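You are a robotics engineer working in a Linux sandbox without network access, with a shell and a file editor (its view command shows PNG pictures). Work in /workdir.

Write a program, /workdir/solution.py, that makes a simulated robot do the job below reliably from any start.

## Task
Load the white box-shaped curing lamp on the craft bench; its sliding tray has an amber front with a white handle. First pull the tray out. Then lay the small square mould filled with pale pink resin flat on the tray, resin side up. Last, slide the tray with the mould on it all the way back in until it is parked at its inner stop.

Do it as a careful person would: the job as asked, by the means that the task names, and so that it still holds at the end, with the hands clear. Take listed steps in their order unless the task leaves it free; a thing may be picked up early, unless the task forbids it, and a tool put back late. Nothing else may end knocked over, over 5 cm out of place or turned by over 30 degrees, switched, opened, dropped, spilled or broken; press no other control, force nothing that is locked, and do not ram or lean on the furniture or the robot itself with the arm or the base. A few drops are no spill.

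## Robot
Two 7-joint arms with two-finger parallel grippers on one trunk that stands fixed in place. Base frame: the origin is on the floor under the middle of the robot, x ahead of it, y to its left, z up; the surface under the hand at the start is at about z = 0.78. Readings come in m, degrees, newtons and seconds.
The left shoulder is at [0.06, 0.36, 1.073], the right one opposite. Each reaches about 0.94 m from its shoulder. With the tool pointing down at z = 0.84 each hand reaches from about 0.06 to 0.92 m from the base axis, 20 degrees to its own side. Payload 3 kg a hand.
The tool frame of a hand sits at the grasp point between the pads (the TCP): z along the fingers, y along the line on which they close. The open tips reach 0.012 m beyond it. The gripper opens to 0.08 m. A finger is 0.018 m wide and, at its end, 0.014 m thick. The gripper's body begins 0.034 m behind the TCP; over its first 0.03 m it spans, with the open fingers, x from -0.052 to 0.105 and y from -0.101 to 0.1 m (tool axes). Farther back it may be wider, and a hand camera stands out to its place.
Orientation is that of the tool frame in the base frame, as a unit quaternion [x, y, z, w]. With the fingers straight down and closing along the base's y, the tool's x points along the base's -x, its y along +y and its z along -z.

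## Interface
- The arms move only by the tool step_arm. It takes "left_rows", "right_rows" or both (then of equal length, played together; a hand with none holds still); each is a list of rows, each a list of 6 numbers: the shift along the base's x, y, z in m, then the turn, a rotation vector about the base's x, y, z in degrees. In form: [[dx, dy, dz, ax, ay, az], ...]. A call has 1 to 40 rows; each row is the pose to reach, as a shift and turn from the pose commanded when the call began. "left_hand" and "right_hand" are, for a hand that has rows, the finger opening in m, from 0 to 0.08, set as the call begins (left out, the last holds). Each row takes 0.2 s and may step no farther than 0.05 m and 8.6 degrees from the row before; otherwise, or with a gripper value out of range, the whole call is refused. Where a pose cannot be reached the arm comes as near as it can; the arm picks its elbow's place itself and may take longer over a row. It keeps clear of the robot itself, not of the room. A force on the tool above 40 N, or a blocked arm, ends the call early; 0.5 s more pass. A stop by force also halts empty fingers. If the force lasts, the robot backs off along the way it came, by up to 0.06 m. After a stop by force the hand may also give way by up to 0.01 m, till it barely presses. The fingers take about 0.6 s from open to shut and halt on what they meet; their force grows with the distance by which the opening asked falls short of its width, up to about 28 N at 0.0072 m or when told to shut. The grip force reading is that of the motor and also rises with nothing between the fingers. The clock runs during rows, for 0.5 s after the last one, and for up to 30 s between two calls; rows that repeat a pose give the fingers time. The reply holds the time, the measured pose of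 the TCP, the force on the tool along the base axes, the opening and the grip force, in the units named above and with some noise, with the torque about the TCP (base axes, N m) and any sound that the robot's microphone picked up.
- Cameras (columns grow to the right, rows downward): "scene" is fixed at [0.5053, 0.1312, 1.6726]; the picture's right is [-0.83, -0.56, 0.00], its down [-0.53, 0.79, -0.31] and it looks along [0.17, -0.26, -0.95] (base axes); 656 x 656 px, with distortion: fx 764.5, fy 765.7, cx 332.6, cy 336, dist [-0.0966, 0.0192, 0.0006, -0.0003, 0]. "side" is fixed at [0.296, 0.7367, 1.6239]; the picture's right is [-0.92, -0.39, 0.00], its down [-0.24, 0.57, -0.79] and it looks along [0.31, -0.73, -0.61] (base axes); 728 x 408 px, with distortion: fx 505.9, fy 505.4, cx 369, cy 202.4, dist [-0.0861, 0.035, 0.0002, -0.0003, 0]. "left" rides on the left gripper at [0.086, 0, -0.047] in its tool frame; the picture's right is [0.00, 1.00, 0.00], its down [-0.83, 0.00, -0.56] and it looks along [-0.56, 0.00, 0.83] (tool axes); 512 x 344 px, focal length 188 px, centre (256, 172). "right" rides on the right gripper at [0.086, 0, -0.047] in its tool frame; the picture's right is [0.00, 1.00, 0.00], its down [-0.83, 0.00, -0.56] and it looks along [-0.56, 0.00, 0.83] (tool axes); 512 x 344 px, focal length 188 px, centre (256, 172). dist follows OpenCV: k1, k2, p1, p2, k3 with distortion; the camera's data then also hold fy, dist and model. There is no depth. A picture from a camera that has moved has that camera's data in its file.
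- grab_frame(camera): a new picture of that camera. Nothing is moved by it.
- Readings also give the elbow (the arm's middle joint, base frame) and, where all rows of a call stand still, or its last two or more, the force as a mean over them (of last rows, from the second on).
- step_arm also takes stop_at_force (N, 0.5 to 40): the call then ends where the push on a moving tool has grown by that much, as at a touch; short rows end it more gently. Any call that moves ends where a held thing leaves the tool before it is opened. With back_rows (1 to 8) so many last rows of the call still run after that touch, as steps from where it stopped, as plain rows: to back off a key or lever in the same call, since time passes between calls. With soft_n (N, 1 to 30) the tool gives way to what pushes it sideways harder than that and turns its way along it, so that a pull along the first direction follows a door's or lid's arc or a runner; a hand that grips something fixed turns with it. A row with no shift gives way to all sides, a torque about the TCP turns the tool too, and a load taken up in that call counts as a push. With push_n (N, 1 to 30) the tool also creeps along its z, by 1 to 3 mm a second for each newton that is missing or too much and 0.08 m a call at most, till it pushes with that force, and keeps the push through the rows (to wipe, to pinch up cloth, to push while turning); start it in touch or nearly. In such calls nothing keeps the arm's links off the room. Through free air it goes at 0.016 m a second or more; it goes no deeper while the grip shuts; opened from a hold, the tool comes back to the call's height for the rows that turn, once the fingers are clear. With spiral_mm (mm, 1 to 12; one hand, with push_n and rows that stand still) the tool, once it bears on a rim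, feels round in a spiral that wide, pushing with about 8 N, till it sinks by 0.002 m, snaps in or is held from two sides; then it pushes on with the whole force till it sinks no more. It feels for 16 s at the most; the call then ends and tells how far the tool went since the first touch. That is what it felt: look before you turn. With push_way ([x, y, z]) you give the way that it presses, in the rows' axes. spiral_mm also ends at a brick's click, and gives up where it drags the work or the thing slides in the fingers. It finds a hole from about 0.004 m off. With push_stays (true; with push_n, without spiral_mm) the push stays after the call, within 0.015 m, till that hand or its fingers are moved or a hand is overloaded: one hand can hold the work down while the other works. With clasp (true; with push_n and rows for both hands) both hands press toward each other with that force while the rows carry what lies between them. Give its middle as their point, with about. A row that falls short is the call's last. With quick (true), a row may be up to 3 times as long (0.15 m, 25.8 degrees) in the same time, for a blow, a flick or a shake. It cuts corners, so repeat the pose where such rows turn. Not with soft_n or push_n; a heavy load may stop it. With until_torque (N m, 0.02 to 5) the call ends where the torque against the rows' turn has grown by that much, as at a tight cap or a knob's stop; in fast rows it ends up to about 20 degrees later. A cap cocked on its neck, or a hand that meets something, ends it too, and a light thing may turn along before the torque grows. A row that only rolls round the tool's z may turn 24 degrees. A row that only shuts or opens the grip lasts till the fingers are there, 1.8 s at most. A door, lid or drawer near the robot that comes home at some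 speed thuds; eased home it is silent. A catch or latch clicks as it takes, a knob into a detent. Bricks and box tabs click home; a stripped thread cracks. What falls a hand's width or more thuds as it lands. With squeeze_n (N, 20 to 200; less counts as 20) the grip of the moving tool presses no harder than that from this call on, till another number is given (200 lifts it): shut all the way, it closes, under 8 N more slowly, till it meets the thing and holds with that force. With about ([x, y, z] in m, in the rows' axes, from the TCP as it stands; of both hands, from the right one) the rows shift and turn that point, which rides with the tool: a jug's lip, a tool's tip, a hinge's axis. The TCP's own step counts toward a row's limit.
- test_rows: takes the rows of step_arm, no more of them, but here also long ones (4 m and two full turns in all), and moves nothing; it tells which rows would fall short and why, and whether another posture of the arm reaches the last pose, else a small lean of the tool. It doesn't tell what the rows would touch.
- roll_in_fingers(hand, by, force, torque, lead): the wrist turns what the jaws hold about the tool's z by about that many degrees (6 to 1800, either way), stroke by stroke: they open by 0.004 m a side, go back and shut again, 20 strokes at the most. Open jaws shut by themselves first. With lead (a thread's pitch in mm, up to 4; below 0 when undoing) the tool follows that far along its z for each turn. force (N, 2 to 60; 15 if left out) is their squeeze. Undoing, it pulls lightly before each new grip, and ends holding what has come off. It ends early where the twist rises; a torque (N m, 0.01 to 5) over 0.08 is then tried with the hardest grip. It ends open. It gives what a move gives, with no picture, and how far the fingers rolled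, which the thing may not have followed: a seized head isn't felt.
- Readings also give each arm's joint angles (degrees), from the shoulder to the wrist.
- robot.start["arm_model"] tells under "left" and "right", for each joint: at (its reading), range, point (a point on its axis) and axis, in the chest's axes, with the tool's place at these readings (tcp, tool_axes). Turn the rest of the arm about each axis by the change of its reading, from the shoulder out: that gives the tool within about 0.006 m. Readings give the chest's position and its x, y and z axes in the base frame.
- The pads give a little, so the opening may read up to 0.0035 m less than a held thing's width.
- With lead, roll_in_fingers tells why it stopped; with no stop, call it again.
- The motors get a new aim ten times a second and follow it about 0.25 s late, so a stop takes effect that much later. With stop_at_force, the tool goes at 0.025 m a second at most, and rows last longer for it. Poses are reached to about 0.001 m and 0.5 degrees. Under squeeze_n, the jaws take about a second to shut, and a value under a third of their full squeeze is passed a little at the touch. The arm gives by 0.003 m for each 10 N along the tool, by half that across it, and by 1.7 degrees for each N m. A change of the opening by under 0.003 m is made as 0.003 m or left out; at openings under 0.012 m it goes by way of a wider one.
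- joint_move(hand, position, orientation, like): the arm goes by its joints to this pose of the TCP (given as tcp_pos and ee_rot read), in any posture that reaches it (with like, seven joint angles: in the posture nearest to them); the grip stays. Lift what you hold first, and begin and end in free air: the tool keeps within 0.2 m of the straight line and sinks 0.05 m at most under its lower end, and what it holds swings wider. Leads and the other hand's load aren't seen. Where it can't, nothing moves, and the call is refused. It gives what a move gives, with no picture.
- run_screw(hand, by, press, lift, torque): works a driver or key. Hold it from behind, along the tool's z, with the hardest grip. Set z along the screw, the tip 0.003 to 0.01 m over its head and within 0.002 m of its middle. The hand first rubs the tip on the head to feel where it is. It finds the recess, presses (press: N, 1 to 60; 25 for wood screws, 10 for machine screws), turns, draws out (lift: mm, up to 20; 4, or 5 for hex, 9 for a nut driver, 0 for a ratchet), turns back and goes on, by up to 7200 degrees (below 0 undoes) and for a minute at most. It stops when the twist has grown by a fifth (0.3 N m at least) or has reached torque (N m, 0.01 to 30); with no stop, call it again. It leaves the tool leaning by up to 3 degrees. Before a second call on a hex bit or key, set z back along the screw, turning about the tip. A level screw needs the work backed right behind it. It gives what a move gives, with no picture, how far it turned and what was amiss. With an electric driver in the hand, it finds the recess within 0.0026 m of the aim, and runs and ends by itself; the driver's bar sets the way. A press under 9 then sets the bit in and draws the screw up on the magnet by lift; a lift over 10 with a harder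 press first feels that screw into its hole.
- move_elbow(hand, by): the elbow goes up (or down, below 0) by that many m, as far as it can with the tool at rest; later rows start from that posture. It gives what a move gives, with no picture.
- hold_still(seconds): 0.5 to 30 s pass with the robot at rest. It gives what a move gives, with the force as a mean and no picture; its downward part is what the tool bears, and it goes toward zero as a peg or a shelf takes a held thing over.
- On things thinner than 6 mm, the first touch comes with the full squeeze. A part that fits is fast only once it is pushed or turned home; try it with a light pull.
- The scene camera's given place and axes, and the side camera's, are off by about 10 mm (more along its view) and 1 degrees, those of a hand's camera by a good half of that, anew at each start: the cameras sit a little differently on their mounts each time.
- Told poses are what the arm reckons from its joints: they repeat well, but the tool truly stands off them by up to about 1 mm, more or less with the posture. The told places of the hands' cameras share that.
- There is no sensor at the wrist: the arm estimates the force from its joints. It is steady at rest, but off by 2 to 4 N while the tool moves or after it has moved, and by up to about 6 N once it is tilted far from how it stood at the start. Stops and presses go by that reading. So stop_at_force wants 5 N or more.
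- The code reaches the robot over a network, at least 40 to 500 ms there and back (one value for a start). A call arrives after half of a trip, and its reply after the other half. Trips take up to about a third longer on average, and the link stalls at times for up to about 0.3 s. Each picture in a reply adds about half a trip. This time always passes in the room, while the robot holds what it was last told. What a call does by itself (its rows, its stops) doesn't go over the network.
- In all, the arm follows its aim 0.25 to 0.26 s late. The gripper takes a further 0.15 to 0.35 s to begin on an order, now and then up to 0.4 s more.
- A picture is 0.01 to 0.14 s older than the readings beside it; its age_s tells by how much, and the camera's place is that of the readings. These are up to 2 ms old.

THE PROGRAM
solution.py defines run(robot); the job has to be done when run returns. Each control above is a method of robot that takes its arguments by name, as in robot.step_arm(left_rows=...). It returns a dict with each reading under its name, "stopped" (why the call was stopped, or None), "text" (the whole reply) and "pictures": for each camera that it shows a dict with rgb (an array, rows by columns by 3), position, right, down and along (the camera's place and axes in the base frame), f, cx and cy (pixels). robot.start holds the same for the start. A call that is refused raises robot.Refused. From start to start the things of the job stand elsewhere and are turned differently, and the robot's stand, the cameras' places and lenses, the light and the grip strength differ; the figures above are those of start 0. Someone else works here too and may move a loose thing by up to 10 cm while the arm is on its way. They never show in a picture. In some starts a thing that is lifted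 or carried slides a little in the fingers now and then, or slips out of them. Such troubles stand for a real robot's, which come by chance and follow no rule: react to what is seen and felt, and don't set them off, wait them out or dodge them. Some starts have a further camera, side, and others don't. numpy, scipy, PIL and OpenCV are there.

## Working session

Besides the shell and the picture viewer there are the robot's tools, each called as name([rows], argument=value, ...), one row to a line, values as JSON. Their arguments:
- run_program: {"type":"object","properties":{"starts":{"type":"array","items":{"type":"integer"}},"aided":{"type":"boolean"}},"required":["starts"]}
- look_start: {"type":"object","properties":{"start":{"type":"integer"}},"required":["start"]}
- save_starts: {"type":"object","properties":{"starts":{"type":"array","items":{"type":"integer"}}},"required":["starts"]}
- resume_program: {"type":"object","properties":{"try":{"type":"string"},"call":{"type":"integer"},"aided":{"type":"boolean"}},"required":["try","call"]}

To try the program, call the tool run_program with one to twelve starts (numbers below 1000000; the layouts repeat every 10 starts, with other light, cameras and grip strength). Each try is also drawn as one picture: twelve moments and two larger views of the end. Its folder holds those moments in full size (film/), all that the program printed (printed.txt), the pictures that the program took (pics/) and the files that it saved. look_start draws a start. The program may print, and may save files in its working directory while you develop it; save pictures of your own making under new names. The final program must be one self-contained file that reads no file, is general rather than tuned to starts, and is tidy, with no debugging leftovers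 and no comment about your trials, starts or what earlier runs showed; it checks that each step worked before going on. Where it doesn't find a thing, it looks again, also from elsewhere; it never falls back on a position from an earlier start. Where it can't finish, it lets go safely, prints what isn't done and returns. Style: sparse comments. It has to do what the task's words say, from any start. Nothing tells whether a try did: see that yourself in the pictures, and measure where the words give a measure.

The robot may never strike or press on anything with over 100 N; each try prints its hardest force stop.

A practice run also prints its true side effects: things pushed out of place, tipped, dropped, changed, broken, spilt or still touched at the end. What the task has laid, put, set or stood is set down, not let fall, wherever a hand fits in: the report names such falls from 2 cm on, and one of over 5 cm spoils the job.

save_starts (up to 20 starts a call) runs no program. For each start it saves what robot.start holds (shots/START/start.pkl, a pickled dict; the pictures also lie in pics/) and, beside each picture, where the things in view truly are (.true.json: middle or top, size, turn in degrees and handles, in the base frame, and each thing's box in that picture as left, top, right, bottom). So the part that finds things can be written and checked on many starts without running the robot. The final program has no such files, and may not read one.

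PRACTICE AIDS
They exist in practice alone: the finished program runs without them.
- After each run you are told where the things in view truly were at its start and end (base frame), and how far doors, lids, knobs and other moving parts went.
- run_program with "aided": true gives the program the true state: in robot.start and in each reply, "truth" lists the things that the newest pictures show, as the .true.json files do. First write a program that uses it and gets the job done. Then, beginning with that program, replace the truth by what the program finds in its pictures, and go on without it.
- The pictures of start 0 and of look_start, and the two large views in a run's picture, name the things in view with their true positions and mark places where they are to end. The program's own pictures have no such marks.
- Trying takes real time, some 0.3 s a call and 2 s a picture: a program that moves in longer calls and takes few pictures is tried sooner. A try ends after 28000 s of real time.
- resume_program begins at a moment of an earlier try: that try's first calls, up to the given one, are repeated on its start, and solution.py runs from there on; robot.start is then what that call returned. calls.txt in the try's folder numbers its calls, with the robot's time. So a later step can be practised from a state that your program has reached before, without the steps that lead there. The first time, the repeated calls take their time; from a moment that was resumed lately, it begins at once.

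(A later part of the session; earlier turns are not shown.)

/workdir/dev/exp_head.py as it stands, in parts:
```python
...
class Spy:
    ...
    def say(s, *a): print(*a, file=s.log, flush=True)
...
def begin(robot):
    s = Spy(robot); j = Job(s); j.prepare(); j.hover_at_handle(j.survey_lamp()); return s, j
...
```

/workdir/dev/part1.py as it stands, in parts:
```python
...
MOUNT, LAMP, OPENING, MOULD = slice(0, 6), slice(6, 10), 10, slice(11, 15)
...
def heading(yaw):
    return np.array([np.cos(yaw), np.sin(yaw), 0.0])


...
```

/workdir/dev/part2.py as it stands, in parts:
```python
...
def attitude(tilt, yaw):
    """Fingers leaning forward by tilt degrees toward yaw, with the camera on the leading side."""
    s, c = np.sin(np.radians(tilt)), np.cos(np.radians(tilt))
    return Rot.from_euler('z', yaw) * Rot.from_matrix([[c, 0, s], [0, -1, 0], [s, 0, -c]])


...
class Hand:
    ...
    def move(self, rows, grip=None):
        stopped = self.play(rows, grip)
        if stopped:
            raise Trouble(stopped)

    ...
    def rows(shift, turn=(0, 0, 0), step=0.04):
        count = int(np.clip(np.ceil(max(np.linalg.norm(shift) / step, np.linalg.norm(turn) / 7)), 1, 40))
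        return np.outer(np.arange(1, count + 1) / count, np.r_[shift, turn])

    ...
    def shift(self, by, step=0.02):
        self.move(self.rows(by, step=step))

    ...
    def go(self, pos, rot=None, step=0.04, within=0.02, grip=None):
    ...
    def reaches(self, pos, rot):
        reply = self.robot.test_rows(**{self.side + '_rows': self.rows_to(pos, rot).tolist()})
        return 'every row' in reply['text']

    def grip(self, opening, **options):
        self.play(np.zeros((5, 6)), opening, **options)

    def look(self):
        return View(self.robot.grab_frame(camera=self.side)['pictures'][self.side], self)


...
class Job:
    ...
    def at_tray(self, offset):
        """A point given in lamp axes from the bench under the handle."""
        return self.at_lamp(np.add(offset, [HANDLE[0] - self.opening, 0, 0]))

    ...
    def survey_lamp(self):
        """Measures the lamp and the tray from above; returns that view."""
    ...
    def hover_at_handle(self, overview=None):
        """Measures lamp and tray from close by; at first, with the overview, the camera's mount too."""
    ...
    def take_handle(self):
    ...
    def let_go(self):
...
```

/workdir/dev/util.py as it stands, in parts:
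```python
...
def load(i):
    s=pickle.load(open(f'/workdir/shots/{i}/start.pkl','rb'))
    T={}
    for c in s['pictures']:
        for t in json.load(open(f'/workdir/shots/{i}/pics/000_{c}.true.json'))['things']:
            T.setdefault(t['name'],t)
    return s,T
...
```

```bash
cd /workdir && cat dev/part1.py; cat dev/debug.py dev/build.sh dev/exp.sh dev/sum.sh
```

```text
"""Load the curing lamp: pull its tray out, lay the resin mould on it, slide the tray home."""
from collections import namedtuple

import cv2
import numpy as np
from scipy.spatial.transform import Rotation as Rot

# Lamp frame: origin on the bench under the middle of the front face, x into the lamp, z up.
BENCH = 0.78
LAMP_TOP = 0.083
BUTTON = np.array([0.035, -0.045])
HANDLE = np.array([-0.029, 0.0, 0.03])
TRAVEL = 0.115
BED_Z = 0.009
MOULD_Z = 0.011

# What is known is one vector: the hand camera's mounting error (shift, turn), the lamp's
# pose (x, y, z, yaw), how far the tray is out, and the mould's pose.
MOUNT, LAMP, OPENING, MOULD = slice(0, 6), slice(6, 10), 10, slice(11, 15)
STATE_SIZE = 15


def luma(colours):
    return colours.mean(-1)


def paleness(colours):
    return colours[..., 2] - colours[..., 0]


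def pinkness(colours):
    return colours[..., 0] - 1.5 * colours[..., 1] + 0.5 * colours[..., 2]


CHANNELS = {
    'dark': lambda rgb: -luma(rgb),
    'light': luma,
    'pink': pinkness,
    'pale': lambda rgb: rgb[..., 2] - 0.6 * rgb[..., 0],
    'grey': lambda rgb: 100 * paleness(np.log(rgb + 8)),
    'amber': lambda rgb: -0.3 * rgb[..., 1] - 0.7 * rgb[..., 2],
}


def heading(yaw):
    return np.array([np.cos(yaw), np.sin(yaw), 0.0])


def place(points, pose):
    c, s = np.cos(pose[3]), np.sin(pose[3])
    return np.asarray(points) @ np.array([[c, s, 0], [-s, c, 0], [0, 0, 1]]) + pose[:3]


def unplace(points, pose):
    c, s = np.cos(pose[3]), np.sin(pose[3])
    return (np.asarray(points) - pose[:3]) @ np.array([[c, -s, 0], [s, c, 0], [0, 0, 1]])


def block(lo, hi, radius=0.0):
    """Points that span a box with rounded edges."""
    lo, hi = np.array(lo) + radius, np.array(hi) - radius
    corners = lo + np.array(list(np.ndindex(2, 2, 2))) * (hi - lo)
    if not radius:
        return corners
    k = np.arange(80) + 0.5
    z, turn = 1 - k / 40, k * np.pi * (3 - np.sqrt(5))
    ball = np.c_[np.sqrt(1 - z * z) * np.cos(turn), np.sqrt(1 - z * z) * np.sin(turn), z]
    return (corners[:, None] + radius * np.r_[ball, np.eye(3), -np.eye(3)]).reshape(-1, 3)


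def ring(radius, count=24):
    turn = np.arange(count) * 2 * np.pi / count
    return radius * np.c_[np.cos(turn), np.sin(turn)]


def drum(centre, radius, *heights):
    return np.concatenate([np.c_[centre + ring(radius), np.full(24, z)] for z in heights])


# A part is a convex body that is higher in its colour channel than what surrounds it.
Part = namedtuple('Part', 'carrier points channel shortest keep', defaults=(0.0, None))


def pair(part):
    return [part, part._replace(points=part.points * [1, -1, 1])]


def hood_side(p):
    return (abs(p[:, 1]) > 0.07) & (p[:, 0] > 0.012) & (p[:, 0] < 0.1)


def post_side(p):
    return (abs(p[:, 1]) > 0.085) & (p[:, 0] < 0.01) & (p[:, 2] > 0.006) & (p[:, 2] < 0.052)


def upper_half(p):
    return p[:, 2] > 0.025


BODY = [
    Part('lamp', block([0.0251, -0.0047, 0.0827], [0.0446, 0.0446, 0.0827]), 'dark', 0.005),
    Part('lamp', drum(BUTTON, 0.0107, 0.0827, 0.0865), 'pink'),
    Part('lamp', block([0, -0.09, 0.062], [0.15, 0.09, 0.0805], 0.0075), 'pale', 0.02, hood_side),
    *pair(Part('lamp', block([0.0006, 0.07, 0], [0.05, 0.0896, 0.058], 0.002), 'pale', 0.02, post_side)),
]
TRAY = [
    Part('tray', block([-0.034, -0.021, 0.025], [-0.024, 0.021, 0.035], 0.005), 'pale', 0.02),
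    *pair(Part('tray', block([-0.025, 0.02, 0.025], [-0.003, 0.03, 0.035], 0.005), 'pale', 0.008)),
    Part('tray', block([-0.0068, -0.0733, 0.008], [-0.0033, 0.0733, 0.057], 0.0015), 'amber', 0.01, upper_half),
]
PADS = pair(Part('hand', block([-0.009, 0.0406, -0.0047], [0.009, 0.0496, 0.0102]), 'dark', 0.004))
SHELL = Part('mould', block([-0.025, -0.025, 0], [0.025, 0.025, 0.0104], 0.0025), 'grey', 0.02)
RESIN = Part('mould', drum(np.zeros(2), 0.019, MOULD_Z), 'pink')
GLOSS = Part('mould', drum(np.zeros(2), 0.0195, 0.0105), 'light')

Edges = namedtuple('Edges', 'part points pixels normals')


def sample(image, pixels):
    at = np.asarray(pixels, np.float32)
    return cv2.remap(image, at[..., 0], at[..., 1], cv2.INTER_LINEAR, borderMode=cv2.BORDER_REPLICATE)


def behind(points, eye, lo, hi):
    """Which points a box hides from the eye."""
    ray = eye - points
    ray[abs(ray) < 1e-9] = 1e-9
    a, b = (lo - points) / ray, (hi - points) / ray
    near, far = np.minimum(a, b).max(-1), np.maximum(a, b).min(-1)
    return (far > np.maximum(near, 0)) & (near < 1)


class View:
    """A picture and its camera; that of the working hand also knows where the fingers are."""

    def __init__(self, picture, hand=None):
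        self.picture = picture
        self.rgb = np.asarray(picture['rgb'], np.float32)[..., :3].copy()
        self.origin = np.array(picture['position'], float)
        self.axes = np.array([picture['right'], picture['down'], picture['along']], float)
        self.on_hand = hand is not None
        if hand is not None:
            self.tcp, self.tool, self.gap = hand.pos, hand.rot.as_matrix(), hand.gap
        self.channels = {}

    def channel(self, name):
        if name not in self.channels:
            self.channels[name] = CHANNELS[name](cv2.GaussianBlur(self.rgb, (0, 0), 0.7))
        return self.channels[name]

    def eye(self, state):
        return self.origin + state[:3] @ self.axes * self.on_hand

    def camera_axes(self, state):
        return self.axes.T @ cv2.Rodrigues(state[3:6] * self.on_hand)[0]

    def project(self, points, state):
        q = (points - self.eye(state)) @ self.camera_axes(state)
        depth = np.maximum(q[..., 2], 1e-3)
        x, y = q[..., 0] / depth, q[..., 1] / depth
        p = self.picture
        if p.get('dist') is not None:
            k1, k2, p1, p2, k3 = p['dist']
            r = np.minimum(x * x + y * y, 1.5)
            gain = 1 + r * (k1 + r * (k2 + r * k3))
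            x, y = (x * gain + 2 * p1 * x * y + p2 * (r + 2 * x * x),
                    y * gain + 2 * p2 * x * y + p1 * (r + 2 * y * y))
        return np.stack([p['f'] * x + p['cx'], p.get('fy', p['f']) * y + p['cy']], -1)

    def shows(self, points, state, past_fingers=True):
        pixels = self.project(points, state)
        height, width = self.rgb.shape[:2]
        seen = ((pixels > 3) & (pixels < [width - 4, height - 4])).all(-1)
        if self.on_hand and past_fingers:
            local, eye = (points - self.tcp) @ self.tool, (self.eye(state) - self.tcp) @ self.tool
            half = self.gap / 2
            for flip in ([1, 1, 1], [1, -1, 1]):
                for lo, hi in (([-0.01, half - 0.001, -0.008], [0.01, half + 0.016, 0.012]),
                               ([-0.011, half + 0.008, -0.05], [0.011, 0.1, -0.005]),
                               ([-0.05, 0.0, -0.1], [0.028, 0.1, -0.035])):
                    seen &= ~behind(local * flip, eye * flip, lo, hi)
        return seen

    def world(self, carrier, points, state):
        if carrier == 'hand':
            return self.tcp + points @ self.tool.T
        if carrier == 'mould':
            return place(points, state[MOULD])
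        return place(points - [state[OPENING] * (carrier == 'tray'), 0, 0], state[LAMP])

    def outline(self, part, state):
        """Points on the part's visible silhouette, with its outward normals in the picture."""
        pixels = self.project(self.world(part.carrier, part.points, state), state)
        hull = cv2.convexHull(pixels.astype(np.float32), returnPoints=False).ravel()
        middle = pixels[hull].mean(0)
        points, normals = [np.zeros((0, 3))], [np.zeros((0, 2))]
        for a, b in zip(hull, np.roll(hull, -1)):
            span, run = part.points[b] - part.points[a], pixels[b] - pixels[a]
            length = np.hypot(*run)
            if length < 0.5 or np.linalg.norm(span) < part.shortest:
                continue
            count = int(np.clip(length // 4, 1, 24))
            t = 0.5 + ((np.arange(count) + 0.5) / count - 0.5) * max(0.0, 1 - 4 / length)
            normal = np.array([run[1], -run[0]]) / length
            points.append(part.points[a] + t[:, None] * span)
            normals.append(np.tile(normal * np.sign(normal @ (pixels[a] - middle)), (count, 1)))
        points, normals = np.concatenate(points), np.concatenate(normals)
        world = self.world(part.carrier, points, state)
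        seen = self.shows(world, state, part.carrier != 'hand')
        if part.keep:
            seen &= part.keep(points)
        if part.carrier != 'hand' and state[LAMP].any():
            local, eye = unplace(world, state[LAMP]), unplace(self.eye(state), state[LAMP])
            out = state[OPENING]
            if part.points[:, 2].max() < 0.07:
                seen &= ~behind(local, eye, [0, -0.088, 0.062], [0.15, 0.088, 0.082])
            if part.channel != 'amber':
                seen &= ~behind(local, eye, [-0.008 - out, -0.074, 0.006], [-0.002 - out, 0.074, 0.058])
        return Edges(part, points[seen], self.project(world[seen], state), normals[seen])

    def outlines(self, parts, state):
        return [e for e in (self.outline(part, state) for part in parts) if len(e.points)]

    def snap(self, edges, reach):
        """The strongest fitting step in the picture near each outline point."""
        t = np.arange(-reach - 1, reach + 1.01, 0.5)
        profile = sample(self.channel(edges.part.channel),
                         edges.pixels[:, None] + t[:, None] * edges.normals[:, None])
        step, t = profile[:, :-4] - profile[:, 4:], t[2:-2]
        peak = (step[:, 1:-1] >= step[:, :-2]) & (step[:, 1:-1] >= step[:, 2:])
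        merit = peak * step[:, 1:-1] * np.exp(-0.5 * (t[1:-1] / reach) ** 2)
        k, row = merit.argmax(1) + 1, np.arange(len(step))
        a, b, c = step[row, k - 1], step[row, k], step[row, k + 1]
        offset = t[k] + 0.25 * np.clip((a - c) / np.minimum(a - 2 * b + c, -1e-6), -1, 1)
        return offset, merit.max(1) > 3

    def support(self, parts, state):
        """How many outline points lie on an edge of the picture, and how many were looked at."""
        hits = total = 0
        for edges in self.outlines(parts, state):
            offset, found = self.snap(edges, 4)
            hits += int((found & (abs(offset) < 1.5)).sum())
            total += len(found)
        return hits, total

    def confirms(self, parts, state, share=0.6, least=12):
        hits, total = self.support(parts, state)
        return hits >= max(least, share * total)

    def best_shift(self, parts, state, shifts, width=2.0):
        """Which of the shifts lays the parts' outlines best on the picture."""
        score = np.zeros(len(shifts))
        for edges in self.outlines(parts, state):
            world = self.world(edges.part.carrier, edges.points, state)
            pixels = self.project(world + shifts[:, None], state)
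            image = self.channel(edges.part.channel)
            step = sample(image, pixels - width * edges.normals) - sample(image, pixels + width * edges.normals)
            score += np.tanh(step / 30).sum(1)
        return int(score.argmax())

    def plan(self, state, lo, hi, z, cell):
        """Log colours of the level at height z as a map (rows along x), and where they are seen."""
        x, y = np.meshgrid(np.arange(lo[0], hi[0], cell), np.arange(lo[1], hi[1], cell), indexing='ij')
        points = np.stack([x, y, np.full_like(x, z)], -1)
        colours = sample(cv2.GaussianBlur(self.rgb, (0, 0), 0.8), self.project(points, state))
        return np.log(colours + 8), self.shows(points, state)


def spread(mount=0.0, lamp=0.0, opening=0.0, mould=0.0):
    sigma = np.zeros(STATE_SIZE)
    sigma[MOUNT], sigma[LAMP], sigma[OPENING], sigma[MOULD] = mount, lamp, opening, mould
    return sigma


def fit(views, parts, state, sigma, reaches=(8, 5, 3, 2), prior=None):
    """Adjusts the entries of the state that have a spread, till the outlines lie on the edges."""
    prior = state if prior is None else prior
    state, free = state.copy(), np.flatnonzero(sigma)
    for reach in reaches:
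        matches = []
        for view in views:
            for edges in view.outlines(parts, state):
                offset, found = view.snap(edges, reach)
                target = edges.pixels + offset[:, None] * edges.normals
                matches.append((view, edges.part.carrier, edges.points[found], target[found], edges.normals[found]))
        if not matches:
            break

        def misses(s):
            return np.concatenate([((view.project(view.world(carrier, points, s), s) - target) * normals).sum(1)
                                   for view, carrier, points, target, normals in matches])

        miss = misses(state)
        slope = np.stack([(misses(state + nudge) - miss) / 1e-5 for nudge in 1e-5 * np.eye(STATE_SIZE)[free]], 1)
        stiffness, change = sigma[free] ** -2.0, np.zeros(len(free))
        for scale in (1.0, 0.5, 0.3, 0.3, 0.3):
            weighted = slope.T / (1 + ((miss + slope @ change) / (scale * reach)) ** 2)
            change = -np.linalg.solve(weighted @ slope + np.diag(stiffness),
                                      weighted @ miss + stiffness * (state - prior)[free])
        state[free] += change
    return state


def scan_opening(view, state, lo, hi):
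    """The state with the tray moved, by lo to hi, to where the picture shows it."""
    state, outs = state.copy(), np.arange(lo, hi, 0.0005)
    state[OPENING] += outs[view.best_shift(TRAY, state, -outs[:, None] * heading(state[LAMP][3]))]
    return state


def peaks(image, seen, small, large, count):
    """The cells where a blob of about this size stands out most."""
    blob = cv2.GaussianBlur(image, (0, 0), small) - cv2.GaussianBlur(image, (0, 0), large)
    cells = np.argwhere(seen & (blob >= cv2.dilate(blob, np.ones((7, 7), np.uint8))))
    return cells[np.argsort(-blob[tuple(cells.T)])[:count]]


def probe(colours, cells, offsets, yaws, cell):
    """Colours at a pattern of offsets, by candidate, yaw and offset."""
    c, s = np.cos(yaws)[:, None], np.sin(yaws)[:, None]
    x, y = np.asarray(offsets).T / cell
    at = cells[:, None, None, ::-1] + np.stack([s * x + c * y, c * x - s * y], -1)
    return sample(colours, at.reshape(len(cells), -1, 2)).reshape(*at.shape[:3], 3)


def spot_lamp(view, state):
    """The lamp's rough pose, from the pink button and the black display on its plain white top."""
    lo, bench, cell = np.array([0.15, -0.8]), state[LAMP][2], 0.0025
    colours, seen = view.plan(state, lo, [1.25, 0.8], bench + LAMP_TOP, cell)
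    cells = peaks(pinkness(colours), seen, 2.0, 6.0, 80)
    if not len(cells):
        return -1.0, None
    yaws = np.radians(np.arange(-180, 180, 2.5))

    def at(points):
        return probe(colours, cells, np.array(points) - BUTTON, yaws, cell)

    top = at([(x, y) for x in (0.014, 0.056) for y in np.linspace(-0.06, 0.06, 7)]
             + [(0.035, y) for y in (-0.068, -0.02, 0.062)])
    white = np.median(top, 2)
    display = at([(0.031, y) for y in (0.006, 0.02, 0.034)])
    button = at(BUTTON + ring(0.006, 8))
    dark = luma(white) - luma(display).max(-1)
    pink = np.median(pinkness(button), -1) - pinkness(white)
    plain = abs(top - white[:, :, None]).max((-1, -2))
    score = np.min([dark / 0.6, pink / 0.15, 2 - plain / 0.4, 2 - abs(paleness(white)) / 0.4], 0) + 0.05 * dark
    k, j = np.unravel_index(score.argmax(), score.shape)
    near = np.cos(yaws - yaws[j]) > 0.9
    good = near & (score[k] > score[k, j] - 0.2)
    pose = np.r_[lo + cells[k] * cell, bench, np.angle(np.exp(1j * yaws[good]).sum())]
    pose[:3] = place(np.r_[-BUTTON, 0], pose)
    return score[k, j], pose


def spot_moulds(view, state, lo=(0.15, -0.7), hi=(1.0, 0.7)):
    """Rough poses of pale squares of the mould's size with a pinkish middle, the likeliest first."""
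    bench, cell = state[LAMP][2], 0.002
    colours, seen = view.plan(state, lo, hi, bench + MOULD_Z, cell)
    cells = peaks(paleness(colours), seen, 8.0, 20.0, 40)
    if not len(cells):
        return []
    around = np.array(list(np.ndindex(7, 7))) - 3
    cells = (cells[:, None] + around).reshape(-1, 2)
    yaws = np.radians(np.arange(-45, 45, 6))

    def sides(distance, spots):
        pattern = [np.array([distance, t]) @ [[c, s], [-s, c]]
                   for c, s in ((1, 0), (0, 1), (-1, 0), (0, -1)) for t in spots]
        return probe(colours, cells, pattern, yaws, cell).reshape(len(cells), len(yaws), 4, len(spots), 3)

    rim, outside = sides(0.021, (-0.02, -0.01, 0.01, 0.02)), sides(0.034, (-0.016, 0.0, 0.016))
    disc = probe(colours, cells, np.r_[ring(0.0145, 12), ring(0.006, 4)], yaws[:1], cell)
    shell = np.median(rim.reshape(len(cells), len(yaws), -1, 3), 2)
    steps = np.sort(paleness(rim).min(-1) - paleness(outside).mean(-1), -1)
    stands_out = (steps[..., 0] + 2 * steps[..., 1] + steps[..., 2]) / 4
    pink = np.median(pinkness(disc), -1) - pinkness(shell)
    odd = np.maximum(luma(shell) - luma(disc).min(-1) - 0.2, 0) + np.maximum(pink - 0.3, 0)
    odd += np.maximum(abs(paleness(shell) + 0.05) - 0.3, 0)
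    odd += np.maximum(abs(paleness(disc).mean(-1) - paleness(shell)) - 0.15, 0)
    score = np.minimum(stands_out, 0.5) / 0.3 + np.clip(pink, -0.05, 0.08) / 0.1 - odd / 0.2
    found = []
    for k in np.argsort(-score.max(1)):
        pose = np.r_[lo + cells[k] * cell, bench, yaws[score[k].argmax()]]
        if score[k].max() < 0.2:
            break
        if all(np.hypot(*(pose - other)[:2]) > 0.04 for _, other in found):
            found.append((score[k].max(), pose))
    return found


import pickle, sys, traceback
np.set_printoptions(precision=4, suppress=True, linewidth=200)
_run = run
def run(robot):
    log = open('log.txt', 'w'); shots = []; truth = {}; jobs = []
    def say(*a): print(*a, file=log, flush=True)
    def note(r):
        for t in r.get('truth') or []: truth[t['name']] = t
    def brief():
        m, t, l = truth.get('filled resin mould'), truth.get('curing tray'), truth.get('uv lamp')
        return ' '.join([f"M{m['centre']} {m['yaw']} t{m['tilt']}" if m else '', f"T{t['now']} {t['handles'][0]}" if t else '', f"L{l['centre']} {l['yaw']} t{l['tilt']}" if l else ''])
    note(robot.start)
    class R:
        start = robot.start; Refused = robot.Refused
        def step_arm(s, **k):
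            r = robot.step_arm(**k); note(r); h = 'left' if 'left_rows' in k else 'right'
            say(r['clock'], [f.name for f in traceback.extract_stack()[:-1] if f.name not in ('play', 'go', 'shift', 'move', 'trace')][-1], r[h + '_tcp_pos'], 'F', r[h + '_force'], 'g', r[h + '_finger_gap'], brief(), r['stopped'] or '', *[x for x in r['text'].split('\n') if 'sound' in x or 'heard' in x])
            s.last = r; return r
        def test_rows(s, **k):
            r = robot.test_rows(**k); say('  test', r['text'][:60]); return r
        def grab_frame(s, camera):
            r = robot.grab_frame(camera=camera); note(r); j = jobs[0]
            tag = [f.name for f in traceback.extract_stack()[:-1] if f.name != 'look'][-1]
            shots.append(dict(cam=camera, tag=tag, pic=r['pictures'][camera], state={k: v for k, v in s.last.items() if k not in ('pictures', 'truth')}, truth=dict(truth), est=j.state.copy()))
            say('  shot', len(shots) - 1, tag, camera); return r
    init = Job.__init__
    def spy(self, r): init(self, r); jobs.append(self)
    Job.__init__ = spy
    def wrap(name):
        f = getattr(Job, name)
        def g(self, *a, **k):
            try: r = f(self, *a, **k)
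            except Trouble as e: say('  TROUBLE', name, e); raise
            s = self.state
            say('  >', name, '' if isinstance(r, View) or r is None else r, *(() if 'mould' in name or 'grasp' in name else ('H', self.at_tray([0, 0, 0.03]), 'yaw %.2f open %.1f drag %.1f x %.0f' % (np.degrees(s[9]), 1000 * s[10], 1000 * self.dragged, 1000 * self.extra_press), 'mount', (s[:6] * [1e3, 1e3, 1e3, 57.3, 57.3, 57.3]).round(1) if name in ('hover_at_handle', 'survey_lamp') else '')))
            return r
        setattr(Job, name, g)
    for n in ('survey_lamp', 'hover_at_handle', 'follow_lamp', 'measure_mould', 'mould_on_tray', 'plan_grasp', 'check_held'):
        if hasattr(Job, n): wrap(n)
    try: _run(R())
    finally: pickle.dump(shots, open('shots.pkl', 'wb'))
#!/bin/bash
cd /workdir/dev
if [ "$1" = debug ]; then cat part1.py part2.py debug.py > ../solution.py; else cat part1.py part2.py > ../solution.py; fi
python3 -c "import sys; sys.path.insert(0,'/workdir'); import solution" && wc -l ../solution.py
#!/bin/bash
cd /workdir/dev; cat part1.py part2.py exp_head.py - > ../solution.py
#!/bin/bash
# summary of debug runs
for d in "$@"; do
python3 - $d <<'P'
import re,sys
L=open(sys.argv[1]+'/log.txt').read().split('\n')
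lam=[re.search(r'L\[([-\d.]+), ([-\d.]+), [-\d.]+\] ([-\d.]+) t(\d+)',l) for l in L]; lam=[[float(x) for x in m.groups()] for m in lam if m]
x0=lam[0][0]
print(sys.argv[1][5:],'lamp dx %.0f..%.0f end %.0f yaw %.0f tilt<=%d'%(1000*min(l[0]-x0 for l in lam),1000*max(l[0]-x0 for l in lam),1000*(lam[-1][0]-x0),lam[-1][2]-lam[0][2],max(l[3] for l in lam)),
 '| hover open',[re.search(r'open (\S+)',l).group(1) for l in L if '> hover' in l],'|',[l.strip()[8:70] for l in L if 'TROUBLE' in l],[l.split()[1]+':'+l[l.index('heard'):] for l in L if 'heard' in l])
P
done
```

```bash
cd /workdir && ls runs | tail -40 | tr '\n' ' '; echo; cat dev/exp_head.py; sed -n '/^def run/,$p' solution.py | tail -60; cut -c1-200 runs/020_start28/log.txt | tail -40
```

```text
006_start12 006_start3 006_start5 006_start9 007_start20 007_start23 008_start21 008_start22 008_start24 008_start25 008_start26 008_start27 008_start28 008_start29 009_start28 010_start28 010_start29 011_start12 011_start3 011_start5 011_start8 012_start28 012_start5 012_start9 013_start28 013_start5 014_start5 015_start5 016_start5 017_start5 018_start12 018_start28 018_start29 018_start3 018_start5 018_start8 019_start28 019_start3 020_start28 020_start29 


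import traceback
np.set_printoptions(precision=4, suppress=True, linewidth=200)
class Spy:
    def __init__(s, robot):
        s.r = robot; s.start = robot.start; s.Refused = robot.Refused; s.T = {}; s.note(robot.start); s.log = open('log.txt', 'w')
    def note(s, r):
        for t in r.get('truth') or []: s.T[t['name']] = t
        return r
    def step_arm(s, **k): s.last = s.note(s.r.step_arm(**k)); return s.last
    def test_rows(s, **k): return s.r.test_rows(**k)
    def grab_frame(s, **k): return s.note(s.r.grab_frame(**k))
    def say(s, *a): print(*a, file=s.log, flush=True)
    def show(s, tag, h='right'):
        t, l, r = s.T['curing tray'], s.T['uv lamp'], s.last
        s.say('%-16s tray %6.1f hz %.3f' % (tag, 1000 * t['now'], t['handles'][0][2]), 'L', l['centre'], l['yaw'], 't', l['tilt'], 'z %.4f' % r[h + '_tcp_pos'][2], 'pitch %.1f' % np.degrees(np.arccos(-Rot.from_quat(r[h + '_ee_rot']).as_matrix()[2, 2])), 'F', r[h + '_force'], 'Ty', r[h + '_torque'][1], 'g', r[h + '_finger_gap'], r[h + '_finger_force'], r['stopped'] or '')
def begin(robot):
    s = Spy(robot); j = Job(s); j.prepare(); j.hover_at_handle(j.survey_lamp()); return s, j
def take(s, j, dx=0.004, dz=0.002, tilt=40):
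    j.hand.go(j.at_handle([dx, 0, dz]), attitude(tilt, j.yaw), 0.01, 0.0007); j.holding = 'handle'; j.hand.grip(0.0, squeeze_n=200); s.show('grip')
def run(robot):
    job = Job(robot)
    for _ in range(16):
        if not job.attempt(job.advance):
            job.attempt(job.put_down)
        if job.parked:
            break
    job.attempt(job.withdraw)
    left = job.steps_left()
    print('Not done: ' + '; '.join(left) + '.' if left else 'Done.')


import traceback
np.set_printoptions(precision=4, suppress=True, linewidth=200)
class Spy:
    def __init__(s, robot):
        s.r = robot; s.start = robot.start; s.Refused = robot.Refused; s.T = {}; s.note(robot.start); s.log = open('log.txt', 'w')
    def note(s, r):
        for t in r.get('truth') or []: s.T[t['name']] = t
        return r
    def step_arm(s, **k): s.last = s.note(s.r.step_arm(**k)); return s.last
    def test_rows(s, **k): return s.r.test_rows(**k)
    def grab_frame(s, **k): return s.note(s.r.grab_frame(**k))
    def say(s, *a): print(*a, file=s.log, flush=True)
    def show(s, tag, h='right'):
        t, l, r = s.T['curing tray'], s.T['uv lamp'], s.last
        s.say('%-16s tray %6.1f hz %.3f' % (tag, 1000 * t['now'], t['handles'][0][2]), 'L', l['centre'], l['yaw'], 't', l['tilt'], 'z %.4f' % r[h + '_tcp_pos'][2], 'pitch %.1f' % np.degrees(np.arccos(-Rot.from_quat(r[h + '_ee_rot']).as_matrix()[2, 2])), 'F', r[h + '_force'], 'Ty', r[h + '_torque'][1], 'g', r[h + '_finger_gap'], r[h + '_finger_force'], r['stopped'] or '')
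def begin(robot):
    s = Spy(robot); j = Job(s); j.prepare(); j.hover_at_handle(j.survey_lamp()); return s, j
def take(s, j, dx=0.004, dz=0.002, tilt=40):
    j.hand.go(j.at_handle([dx, 0, dz]), attitude(tilt, j.yaw), 0.01, 0.0007); j.holding = 'handle'; j.hand.grip(0.0, squeeze_n=200); s.show('grip')
def run(robot):
    s, j = begin(robot); h = j.hand
    T = lambda: s.T['curing tray']['now']
    def show(tag):
        s.say('%-10s t %.1f open %5.1f lamp %5.1f' % (tag, s.last['clock'], 1e3 * T(), 1e3 * (h.pos[0] + T() - base)), s.T['uv lamp']['centre'], s.T['uv lamp']['yaw'], 'hz', s.T['curing tray']['handles'][0][2], s.last[h.side + '_force'], *[x for x in s.last['text'].split('\n') if 'heard' in x])
    def path(a, b, step, way, tips):
        n = int(np.ceil(abs(b - a) / step)); rows = []
        depth = lambda o: min((0.00048 if way > 0 else 0.00056) / (0.025 + o), 0.008)
        for o in a + (b - a) * np.arange(1, n + 1) / n:
            rows.append(np.r_[-(o - a) * j.inward - [0, 0, depth(o) - depth(a)], (np.interp(o, *tips) - np.interp(a, *tips)) * heading(j.yaw + np.pi / 2)])
        return np.array(rows), depth(a), depth(b)
    base = None
    for name, step, stops in (('v50', 0.01, [0.112]), ('v30', 0.006, [0.112]), ('v40x3', 0.008, [0.05, 0.08, 0.112])):
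        j.take_handle(); j.home = None
        if base is None: base = h.pos[0] + T()
        tips = ([0.03, 0.112], [0, 6]); a = 0.0; show('== ' + name)
        h.move(h.rows([0, 0, -0.008], step=0.003))
        for b in stops:
            rows, _, d = path(a, b, step, 1, tips); h.move(rows); a = b; show('pull')
            if b < 0.11: h.look()
        h.move(h.rows([0, 0, d - 0.001] + 0.0008 * j.inward)); show('eased')
        j.let_go(); j.state[OPENING] = T(); j.hover_at_handle(j.survey_lamp()); j.take_handle(); j.home = None; show('again')
        a = T(); rows, d0, d1 = path(a, 0.004, step, -1, ([0, 1], [0, 0]))
        h.move(h.rows([0, 0, -d0], 5 * heading(j.yaw + np.pi / 2), 0.002)); show('press'); h.move(rows); show('push')
        h.move(h.rows((T() + 0.001) * j.inward, step=0.001)); h.move(h.rows([0, 0, d1 - 0.001])); show('home')
        j.let_go(); j.state[OPENING] = T(); j.hover_at_handle(j.survey_lamp())
== v50     t 19.0 open   0.0 lamp   0.0 [0.985, -0.05, 0.822] -90.0 hz 0.81 [-1.1, -2.5, 1.4]
pull       t 23.6 open 105.8 lamp  -4.4 [0.981, -0.052, 0.822] -91.0 hz 0.81 [5.1, -0.6, 2.5]
eased      t 24.5 open 105.8 lamp  -4.4 [0.981, -0.052, 0.822] -91.0 hz 0.81 [3.4, 0.0, -0.1]
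again      t 38.0 open 105.8 lamp  -3.3 [0.981, -0.052, 0.822] -91.0 hz 0.81 [-0.1, -2.8, -0.6]
press      t 39.3 open 105.8 lamp  -3.4 [0.981, -0.052, 0.823] -91.0 hz 0.808 [-2.5, -3.5, 5.5]
push       t 42.3 open   4.4 lamp  -2.4 [0.982, -0.052, 0.822] -91.0 hz 0.81 [-6.5, -2.3, 11.0]
home       t 45.4 open   0.0 lamp  -1.7 [0.983, -0.052, 0.822] -92.0 hz 0.81 [-1.1, -0.1, 1.0]
== v30     t 60.9 open  -0.0 lamp  -1.7 [0.983, -0.052, 0.822] -91.0 hz 0.81 [-1.9, -2.2, -0.8]
pull       t 67.0 open  63.1 lamp -49.5 [0.937, -0.056, 0.822] -93.0 hz 0.81 [2.9, -3.3, -0.5]
eased      t 67.9 open  63.1 lamp -49.2 [0.937, -0.056, 0.822] -93.0 hz 0.811 [-0.6, -1.5, -1.7]
again      t 83.7 open  63.1 lamp -45.6 [0.939, -0.056, 0.822] -93.0 hz 0.81 [-2.0, -2.4, 0.0]
press      t 85.3 open  63.1 lamp -45.8 [0.938, -0.056, 0.824] -94.0 hz 0.807 [-1.6, -1.5, 7.5]
push       t 88.0 open  62.7 lamp  11.6 [0.996, -0.059, 0.824] -94.0 hz 0.807 [-7.0, -0.4, 10.2]
home       t 97.8 open  -0.0 lamp  13.5 [0.998, -0.059, 0.822] -94.0 hz 0.81 [-4.2, 0.0, 1.7]
== v40x3   t 115.7 open   0.0 lamp  13.8 [0.998, -0.06, 0.822] -93.0 hz 0.811 [-1.9, -0.7, -1.2]
pull       t 119.3 open  12.7 lamp -22.4 [0.964, -0.06, 0.822] -95.0 hz 0.81 [2.4, -3.5, -0.4]
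pull       t 121.3 open  16.2 lamp -49.6 [0.938, -0.059, 0.822] -95.0 hz 0.811 [2.2, -1.4, -0.4]
pull       t 123.3 open  17.9 lamp -78.6 [0.909, -0.058, 0.823] -95.0 hz 0.812 [3.1, -2.8, -1.1]
eased      t 124.3 open  18.0 lamp -78.5 [0.909, -0.058, 0.823] -95.0 hz 0.814 [3.3, -4.0, -1.0]
again      t 137.8 open  17.9 lamp -64.3 [0.92, -0.061, 0.822] -95.0 hz 0.81 [-1.2, -2.5, -0.3]
press      t 139.4 open  17.9 lamp -63.5 [0.921, -0.061, 0.822] -95.0 hz 0.81 [-3.3, -4.3, 10.4]
push       t 140.6 open  16.5 lamp -52.9 [0.931, -0.062, 0.822] -96.0 hz 0.81 [-6.1, -1.9, 10.9]
home       t 146.7 open  14.7 lamp -36.1 [0.948, -0.065, 0.823] -96.0 hz 0.812 [-0.5, -1.0, -1.8]
```

```bash
cd /workdir && ls shots | tr '\n' ' ' && python3 - <<'P'
import json,glob,numpy as np
from PIL import Image
ims=[]
for k in range(10):
    things={}
    for f in glob.glob(f'shots/{k}/pics/*.true.json'):
        d=json.load(open(f)); d=d if isinstance(d,list) else d.get('things',d)
        for t in d: things[t['name']]=t
    if 'uv lamp' not in things: print(k,'no lamp',list(things)); continue
    L=np.array(things['uv lamp']['centre']); o=L-[0.075,0,0]
    out=[]
    for n,t in things.items():
        c=np.array(t.get('centre') or t.get('top'))[:2]-o[:2]
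        if n not in('uv lamp','curing tray') and -0.42<c[0]<0.1 and abs(c[1])<0.28: out.append('%s(%.2f,%.2f)h%.3f'%(n[:14],c[0],c[1],t['size'][2]))
    print(k,L[:2],' '.join(out))
P
```

```text
0 1 10 11 12 13 14 15 16 17 18 19 2 3 4 5 6 7 8 9 0 no lamp ['curing tray', 'filled resin mould', 'rubber stamp', 'brooch', 'bangle', 'heart bead board', 'ink pad', 'label roll', 'fish bead board', 'order card', 'heat press heat dial', 'ultrasonic cleaner start button', 'spent label roll', 'calculator clear key', 'heat press switch']
1 no lamp ['curing tray', 'filled resin mould', 'brooch', 'rubber stamp', 'bangle', 'label roll', 'heart bead board', 'ink pad', 'ultrasonic cleaner start button', 'spent label roll', 'fish bead board', 'heat press heat dial', 'order card', 'heat press switch', 'ultrasonic cleaner lid']
2 no lamp ['curing tray', 'filled resin mould', 'curing tray bed', 'rubber stamp', 'brooch', 'ultrasonic cleaner start button', 'bangle', 'ink pad', 'label roll', 'heart bead board', 'ultrasonic cleaner lid', 'fish bead board', 'spent label roll', 'heat press heat dial', 'ultrasonic cleaner']
3 no lamp ['curing tray', 'filled resin mould', 'curing tray bed', 'heart bead board', 'label roll', 'fish bead board', 'heat press heat dial', 'rubber stamp', 'brooch', 'heat press switch', 'spent label roll', 'ink pad', 'bangle', 'order card', 'ultrasonic cleaner start button']
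4 no lamp ['curing tray', 'filled resin mould', 'rubber stamp', 'brooch', 'ink pad', 'bangle', 'order card', 'heart bead board', 'label roll', 'ultrasonic cleaner start button', 'fish bead board', 'calculator clear key', 'heat press heat dial', 'spent label roll', 'calculator one key']
5 no lamp ['curing tray', 'filled resin mould', 'curing tray bed', 'brooch', 'rubber stamp', 'bangle', 'label roll', 'ink pad', 'heat press switch', 'spent label roll', 'heat press heat dial', 'heart bead board', 'ultrasonic cleaner start button', 'order card', 'fish bead board']
6 no lamp ['curing tray', 'filled resin mould', 'heart bead board', 'label roll', 'fish bead board', 'rubber stamp', 'spent label roll', 'heat press heat dial', 'brooch', 'heat press switch', 'ink pad', 'bangle', 'order card', 'ultrasonic cleaner start button', 'pin back']
7 no lamp ['curing tray', 'filled resin mould', 'label roll', 'heart bead board', 'brooch', 'rubber stamp', 'spent label roll', 'heat press heat dial', 'fish bead board', 'heat press switch', 'bangle', 'ink pad', 'pin back', 'ultrasonic cleaner start button', 'heat press']
8 no lamp ['curing tray', 'filled resin mould', 'heart bead board', 'rubber stamp', 'fish bead board', 'brooch', 'label roll', 'heat press heat dial', 'bangle', 'spent label roll', 'ink pad', 'heat press switch', 'order card', 'ultrasonic cleaner start button']
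9 no lamp ['curing tray', 'filled resin mould', 'curing tray bed', 'rubber stamp', 'heart bead board', 'brooch', 'label roll', 'fish bead board', 'bangle', 'spent label roll', 'heat press heat dial', 'ink pad', 'heat press switch', 'ultrasonic cleaner start button', 'order card']
```

View /workdir/start0/pics/000_scene.png

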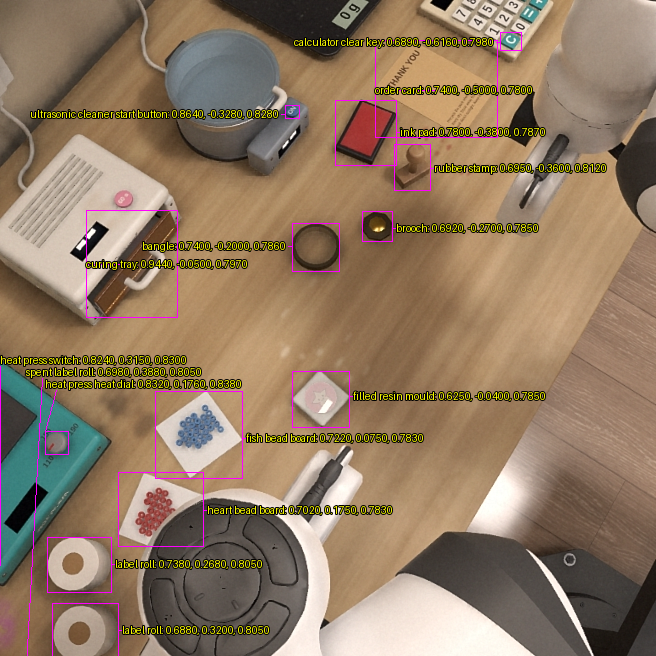

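```bash
cd /workdir && dev/exp.sh <<'E'
def run(robot):
    s, j = begin(robot); h = j.hand
    T = lambda: s.T['curing tray']['now']
    base = [None]
    def show(tag):
        if base[0] is None: base[0] = h.pos[0] + T()
        l = s.T['uv lamp']; r = s.last
        zt = h.rot.as_matrix()[:, 2]
        s.say('%-8s open %5.1f lamp %5.1f' % (tag, 1e3 * T(), 1e3 * (h.pos[0] + T() - base[0])), l['centre'], l['yaw'], 't', l['tilt'], 'hz', s.T['curing tray']['handles'][0][2], 'z %.4f tilt %.1f' % (h.pos[2], np.degrees(np.arccos(-zt[2]))), r[h.side + '_force'], 'Ty', r[h.side + '_torque'][1], 'g', h.gap, r['stopped'] or '')
    left = heading(j.yaw + np.pi / 2)
    j.take_handle(); j.home = None; show('grip')
    h.move(h.rows([0, 0, -0.0075], step=0.002)); show('press')
    h.move(h.rows(-0.042 * j.inward, step=0.003)); show('pull')
    h.move(h.rows([0, 0, 0.006], step=0.002)); j.let_go(); j.state[OPENING] = T(); j.hover_at_handle()
    tilt = 33
    rot = attitude(tilt, j.yaw) * Rot.from_euler('z', -h.sign * np.pi / 2)
    s.say('tool x', rot.as_matrix()[:, 0])
    hold = j.at_tray([0.0095, 0, 0.0447]); zt = rot.as_matrix()[:, 2]
    s.say('reach', h.reaches(hold, rot))
    h.go(hold - 0.06 * zt, rot, grip=0.058); h.look()
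    h.go(hold, rot, 0.01, 0.0007); base[0] = None; show('at'); h.look()
    h.grip(0.0, squeeze_n=200); show('clamp'); h.look()
    h.move(h.rows([0, 0, -0.003], 2 * left, step=0.001)); show('press')
    for k in range(4):
        h.move(h.rows(-min(0.018, 0.113 - T()) * j.inward, 0.6 * left, step=0.003)); show('pull')
    h.look()
    for k in range(4):
        h.move(h.rows([0, 0, -0.001], step=0.001)); show('deeper')
        h.move(h.rows([0, 0, 0], 1.0 * left)); show('tip')
    h.grip(0.058); show('open'); h.shift(-0.06 * zt); show('off')
E
```

```text
(no output)
```

run_program(starts=[28], aided=true)

```text
start 28: the program ran to its end; ended at 65 s after 41 calls; force stops 0; side effects: none; picture: runs/021_start28/film.png
truly, at the start (base frame, m): curing tray middle [0.944, -0.05, 0.797], slid to 0.0 (shut 0.0, open 0.115); filled resin mould middle [0.554, -0.043, 0.785], turned -21.0 degrees; heart bead board middle [0.702, 0.175, 0.783], turned -76.0 degrees; label roll middle [0.738, 0.268, 0.805], turned -90.0 degrees; label roll middle [0.688, 0.32, 0.805], turned -90.0 degrees; fish bead board middle [0.722, 0.075, 0.783], turned -109.0 degrees; heat press heat dial middle [0.832, 0.176, 0.838], turned to 0.0 degrees (shut 0.0, open 180.0); spent label roll middle [0.698, 0.388, 0.805], turned -90.0 degrees; heat press switch middle [0.824, 0.315, 0.83], turned to -0.0 degrees (shut 0.0, open 20.0); brooch middle [0.692, -0.27, 0.785], turned -90.0 degrees; rubber stamp middle [0.695, -0.36, 0.812], turned -112.0 degrees; bangle middle [0.74, -0.2, 0.786], turned -90.0 degrees; pin back middle [0.71, 0.475, 0.786], turned -90.0 degrees; heat press middle [0.933, 0.24, 0.821], turned -90.0 degrees; ink pad middle [0.78, -0.38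, 0.787], turned -81.0 degrees; ultrasonic cleaner start button middle [0.864, -0.328, 0.828], slid to -0.0 (shut 0.0, open 0.002)
truly, at the end (base frame, m): curing tray middle [0.833, -0.05, 0.797], slid to 0.1043 (shut 0.0, open 0.115); filled resin mould middle [0.554, -0.043, 0.785], turned -21.0 degrees; curing tray bed top [0.854, -0.05, 0.789], turned -90.0 degrees; fish bead board middle [0.722, 0.075, 0.783], turned -109.0 degrees; bangle middle [0.74, -0.2, 0.786], turned -90.0 degrees; uv lamp start button middle [0.938, -0.096, 0.865], slid to -0.0 (shut 0.0, open 0.002); brooch middle [0.692, -0.27, 0.785], turned -90.0 degrees; uv lamp middle [0.978, -0.051, 0.822], turned -90.0 degrees; heat press heat dial middle [0.832, 0.176, 0.838], turned to 0.0 degrees (shut 0.0, open 180.0); heart bead board middle [0.702, 0.175, 0.783], turned -76.0 degrees; ultrasonic cleaner start button middle [0.864, -0.328, 0.828], slid to -0.0 (shut 0.0, open 0.002); ultrasonic cleaner middle [0.94, -0.3, 0.823], turned -90.0 degrees; ultrasonic cleaner lid middle [0.944, -0.3, 0.869], turned to -0.0 degrees (shut 0.0, open 100.0); rubber stamp middle [0.695, -0.36, 0.812], turned -112.0 degrees; label roll middle [0.738, 0.268, 0.805], turned -90.0 degrees; ink pad middle [0.78, -0.38, 0.787], turned -81.0 degrees
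truly, parts that move: curing tray slides from 0 (shut) to 115 (open) mm: 0 at the start, 0 to 104.4 on the way, 104.3 at the end; heat press heat dial turns from 0 (shut) to 180 (open) degrees: 0 at the start, 0 to 0 on the way, 0 at the end; heat press switch turns from 0 (shut) to 20 (open) degrees: -0 at the start, -0 to -0 on the way, -0 at the end; ultrasonic cleaner start button slides from 0 (shut) to 2 (open) mm: -0 at the start, -0 to -0 on the way, -0 at the end; press lever turns from 0 (shut) to 32 (open) degrees: -0 at the start, -0 to -0 on the way, -0 at the end; ultrasonic cleaner lid turns from 0 (shut) to 100 (open) degrees: -0 at the start, -0 to -0 on the way, -0 at the end; uv lamp start button slides from 0 (shut) to 2 (open) mm: -0 at the start, -0 to -0 on the way, -0 at the end
```

```bash
cd /workdir && cut -c1-190 runs/021_start28/log.txt; ls runs/021_start28/pics | tail
```

```text
grip     open  -0.0 lamp   0.0 [0.985, -0.051, 0.822] -90.0 t 0 hz 0.81 z 0.8145 tilt 45.4 [-0.1, -2.1, -1.1] Ty 0.08 g 0.0592 
press    open  -0.0 lamp   0.0 [0.985, -0.051, 0.822] -90.0 t 0 hz 0.81 z 0.8144 tilt 45.8 [-6.6, -5.8, 10.2] Ty 0.01 g 0.0592 
pull     open  39.1 lamp  -0.4 [0.985, -0.051, 0.822] -90.0 t 1 hz 0.809 z 0.8135 tilt 46.1 [4.8, -3.9, 9.0] Ty -0.08 g 0.0592 
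tool x [-0.0047 -1.      0.    ]
reach True
at       open  40.5 lamp   0.0 [0.985, -0.051, 0.822] -90.0 t 0 hz 0.81 z 0.8248 tilt 33.0 [-0.4, -1.6, 0.3] Ty -0.11 g 0.0581 
clamp    open  40.1 lamp  -0.7 [0.985, -0.05, 0.822] -90.0 t 0 hz 0.81 z 0.8246 tilt 32.5 [0.0, -2.6, -0.1] Ty 0.28 g 0.0403 
press    open  40.0 lamp  -0.9 [0.985, -0.051, 0.822] -90.0 t 0 hz 0.81 z 0.8249 tilt 31.4 [-3.4, -3.9, 4.6] Ty -0.18 g 0.04 
pull     open  54.9 lamp  -2.0 [0.984, -0.051, 0.822] -90.0 t 0 hz 0.81 z 0.8249 tilt 30.6 [5.1, -2.9, 4.4] Ty -0.08 g 0.0396 
pull     open  72.1 lamp  -2.6 [0.984, -0.051, 0.822] -90.0 t 0 hz 0.81 z 0.8246 tilt 30.4 [5.1, -2.6, 4.4] Ty -0.02 g 0.0396 
pull     open  88.2 lamp  -4.7 [0.982, -0.051, 0.823] -90.0 t 1 hz 0.808 z 0.8239 tilt 29.7 [6.0, -2.9, 3.7] Ty 0.27 g 0.0392 
pull     open 104.3 lamp  -7.1 [0.979, -0.051, 0.823] -90.0 t 1 hz 0.807 z 0.8232 tilt 28.9 [3.1, -2.2, 1.9] Ty 0.13 g 0.0392 
deeper   open 104.3 lamp  -7.2 [0.979, -0.051, 0.824] -90.0 t 1 hz 0.807 z 0.8230 tilt 28.9 [2.5, -1.7, 2.6] Ty 0.05 g 0.0392 
tip      open 104.4 lamp  -7.2 [0.979, -0.051, 0.823] -90.0 t 1 hz 0.807 z 0.8233 tilt 28.2 [0.7, -2.4, 4.3] Ty -0.18 g 0.0389 
deeper   open 104.4 lamp  -7.6 [0.979, -0.051, 0.824] -90.0 t 2 hz 0.806 z 0.8222 tilt 28.2 [0.7, -3.9, 4.6] Ty -0.11 g 0.0389 
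tip      open 104.4 lamp  -7.7 [0.978, -0.051, 0.824] -90.0 t 2 hz 0.805 z 0.8223 tilt 26.9 [-0.6, -2.4, 4.4] Ty 0.05 g 0.0385 
deeper   open 104.4 lamp  -8.1 [0.978, -0.051, 0.825] -90.0 t 2 hz 0.805 z 0.8213 tilt 26.8 [-1.5, -2.6, 5.0] Ty 0.02 g 0.0385 
tip      open 104.4 lamp  -7.9 [0.978, -0.051, 0.825] -90.0 t 2 hz 0.805 z 0.8212 tilt 25.8 [-1.4, -2.6, 5.4] Ty -0.01 g 0.0385 
deeper   open 104.3 lamp  -7.9 [0.978, -0.051, 0.825] -90.0 t 3 hz 0.804 z 0.8205 tilt 26.0 [-1.4, -2.9, 5.5] Ty -0.04 g 0.0381 
tip      open 104.3 lamp  -7.8 [0.978, -0.051, 0.825] -90.0 t 3 hz 0.804 z 0.8205 tilt 24.8 [-1.2, -3.1, 4.6] Ty -0.19 g 0.0377 
open     open 104.3 lamp  -7.8 [0.978, -0.051, 0.822] -90.0 t 0 hz 0.81 z 0.8211 tilt 24.3 [-1.2, -2.3, 0.7] Ty -0.01 g 0.0577 
off      open 104.3 lamp -41.4 [0.978, -0.051, 0.822] -90.0 t 0 hz 0.81 z 0.8670 tilt 24.7 [-0.8, -1.8, -0.2] Ty -0.2 g 0.0577 
023_right.json
023_right.png
027_right.json
027_right.png
029_right.json
029_right.png
032_right.json
032_right.png
039_right.json
039_right.png
```

```bash
cd /workdir && dev/exp.sh <<'E'
def run(robot):
    s, j = begin(robot); h = j.hand
    T = lambda: s.T['curing tray']['now']
    home = j.state[LAMP][:3].copy(); base = [None]
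    lamp = lambda: h.pos[0] + T() - base[0]
    def show(tag):
        l = s.T['uv lamp']; r = s.last
        s.say('%-8s open %5.1f lamp %5.1f' % (tag, 1e3 * T(), 1e3 * lamp()), l['centre'], l['yaw'], 'hz', s.T['curing tray']['handles'][0][2], r[h.side + '_force'], r['stopped'] or '')
    def seen(tag): s.say('   seen', tag, (1e3 * (j.state[LAMP][:2] - home[:2])).round(1), 'yaw %.2f open %.1f' % (np.degrees(j.yaw), 1e3 * j.opening))
    def take():
        j.take_handle(); j.home = None; base[0] = h.pos[0] + T() - (j.state[LAMP][0] - home[0])
    def path(a, b, step, depth, tips):
        n = int(np.ceil(abs(b - a) / step)); rows = []
        for o in a + (b - a) * np.arange(1, n + 1) / n:
            rows.append(np.r_[-(o - a) * j.inward - [0, 0, depth(o) - depth(a)], (np.interp(o, *tips) - np.interp(a, *tips)) * heading(j.yaw + np.pi / 2)])
        return np.array(rows)
    for k, step, tip in ((0.00046, 0.004, 6), (0.00058, 0.004, 6), (0.00052, 0.006, 12)):
        take(); show('== %g' % k)
        for _ in range(10):
            if lamp() > 0.0025: break
            h.move(h.rows(0.001 * j.inward))
        show('nudged')
        depth = lambda o: min(k / (0.025 + o), 0.008); tips = ([0.03, 0.112], [0, tip]); a = 0.0
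        h.move(h.rows([0, 0, -0.008] - 0.006 * j.inward, step=0.003))
        for b in (0.04, 0.065, 0.09, 0.112):
            h.move(path(a, b, step, depth, tips)); a = b; show('pull')
        h.move(h.rows([0, 0, depth(a) - 0.001] + 0.0015 * j.inward))
        j.let_go(); j.state[OPENING] = T(); j.hover_at_handle(j.survey_lamp()); seen('out'); take()
        depth = lambda o: min(0.00056 / (0.025 + o), 0.008); a = T()
        h.move(h.rows([0, 0, -depth(a)], 5 * heading(j.yaw + np.pi / 2), 0.002)); h.move(path(a, 0.004, 0.005, depth, ([0, 1], [0, 0]))); show('push')
        h.move(h.rows(T() * j.inward, step=0.001)); h.move(h.rows([0, 0, 0.007] - 0.002 * j.inward))
        j.let_go(); j.state[OPENING] = T(); j.hover_at_handle(j.survey_lamp()); seen('in')
E
```

```text
(no output)
```

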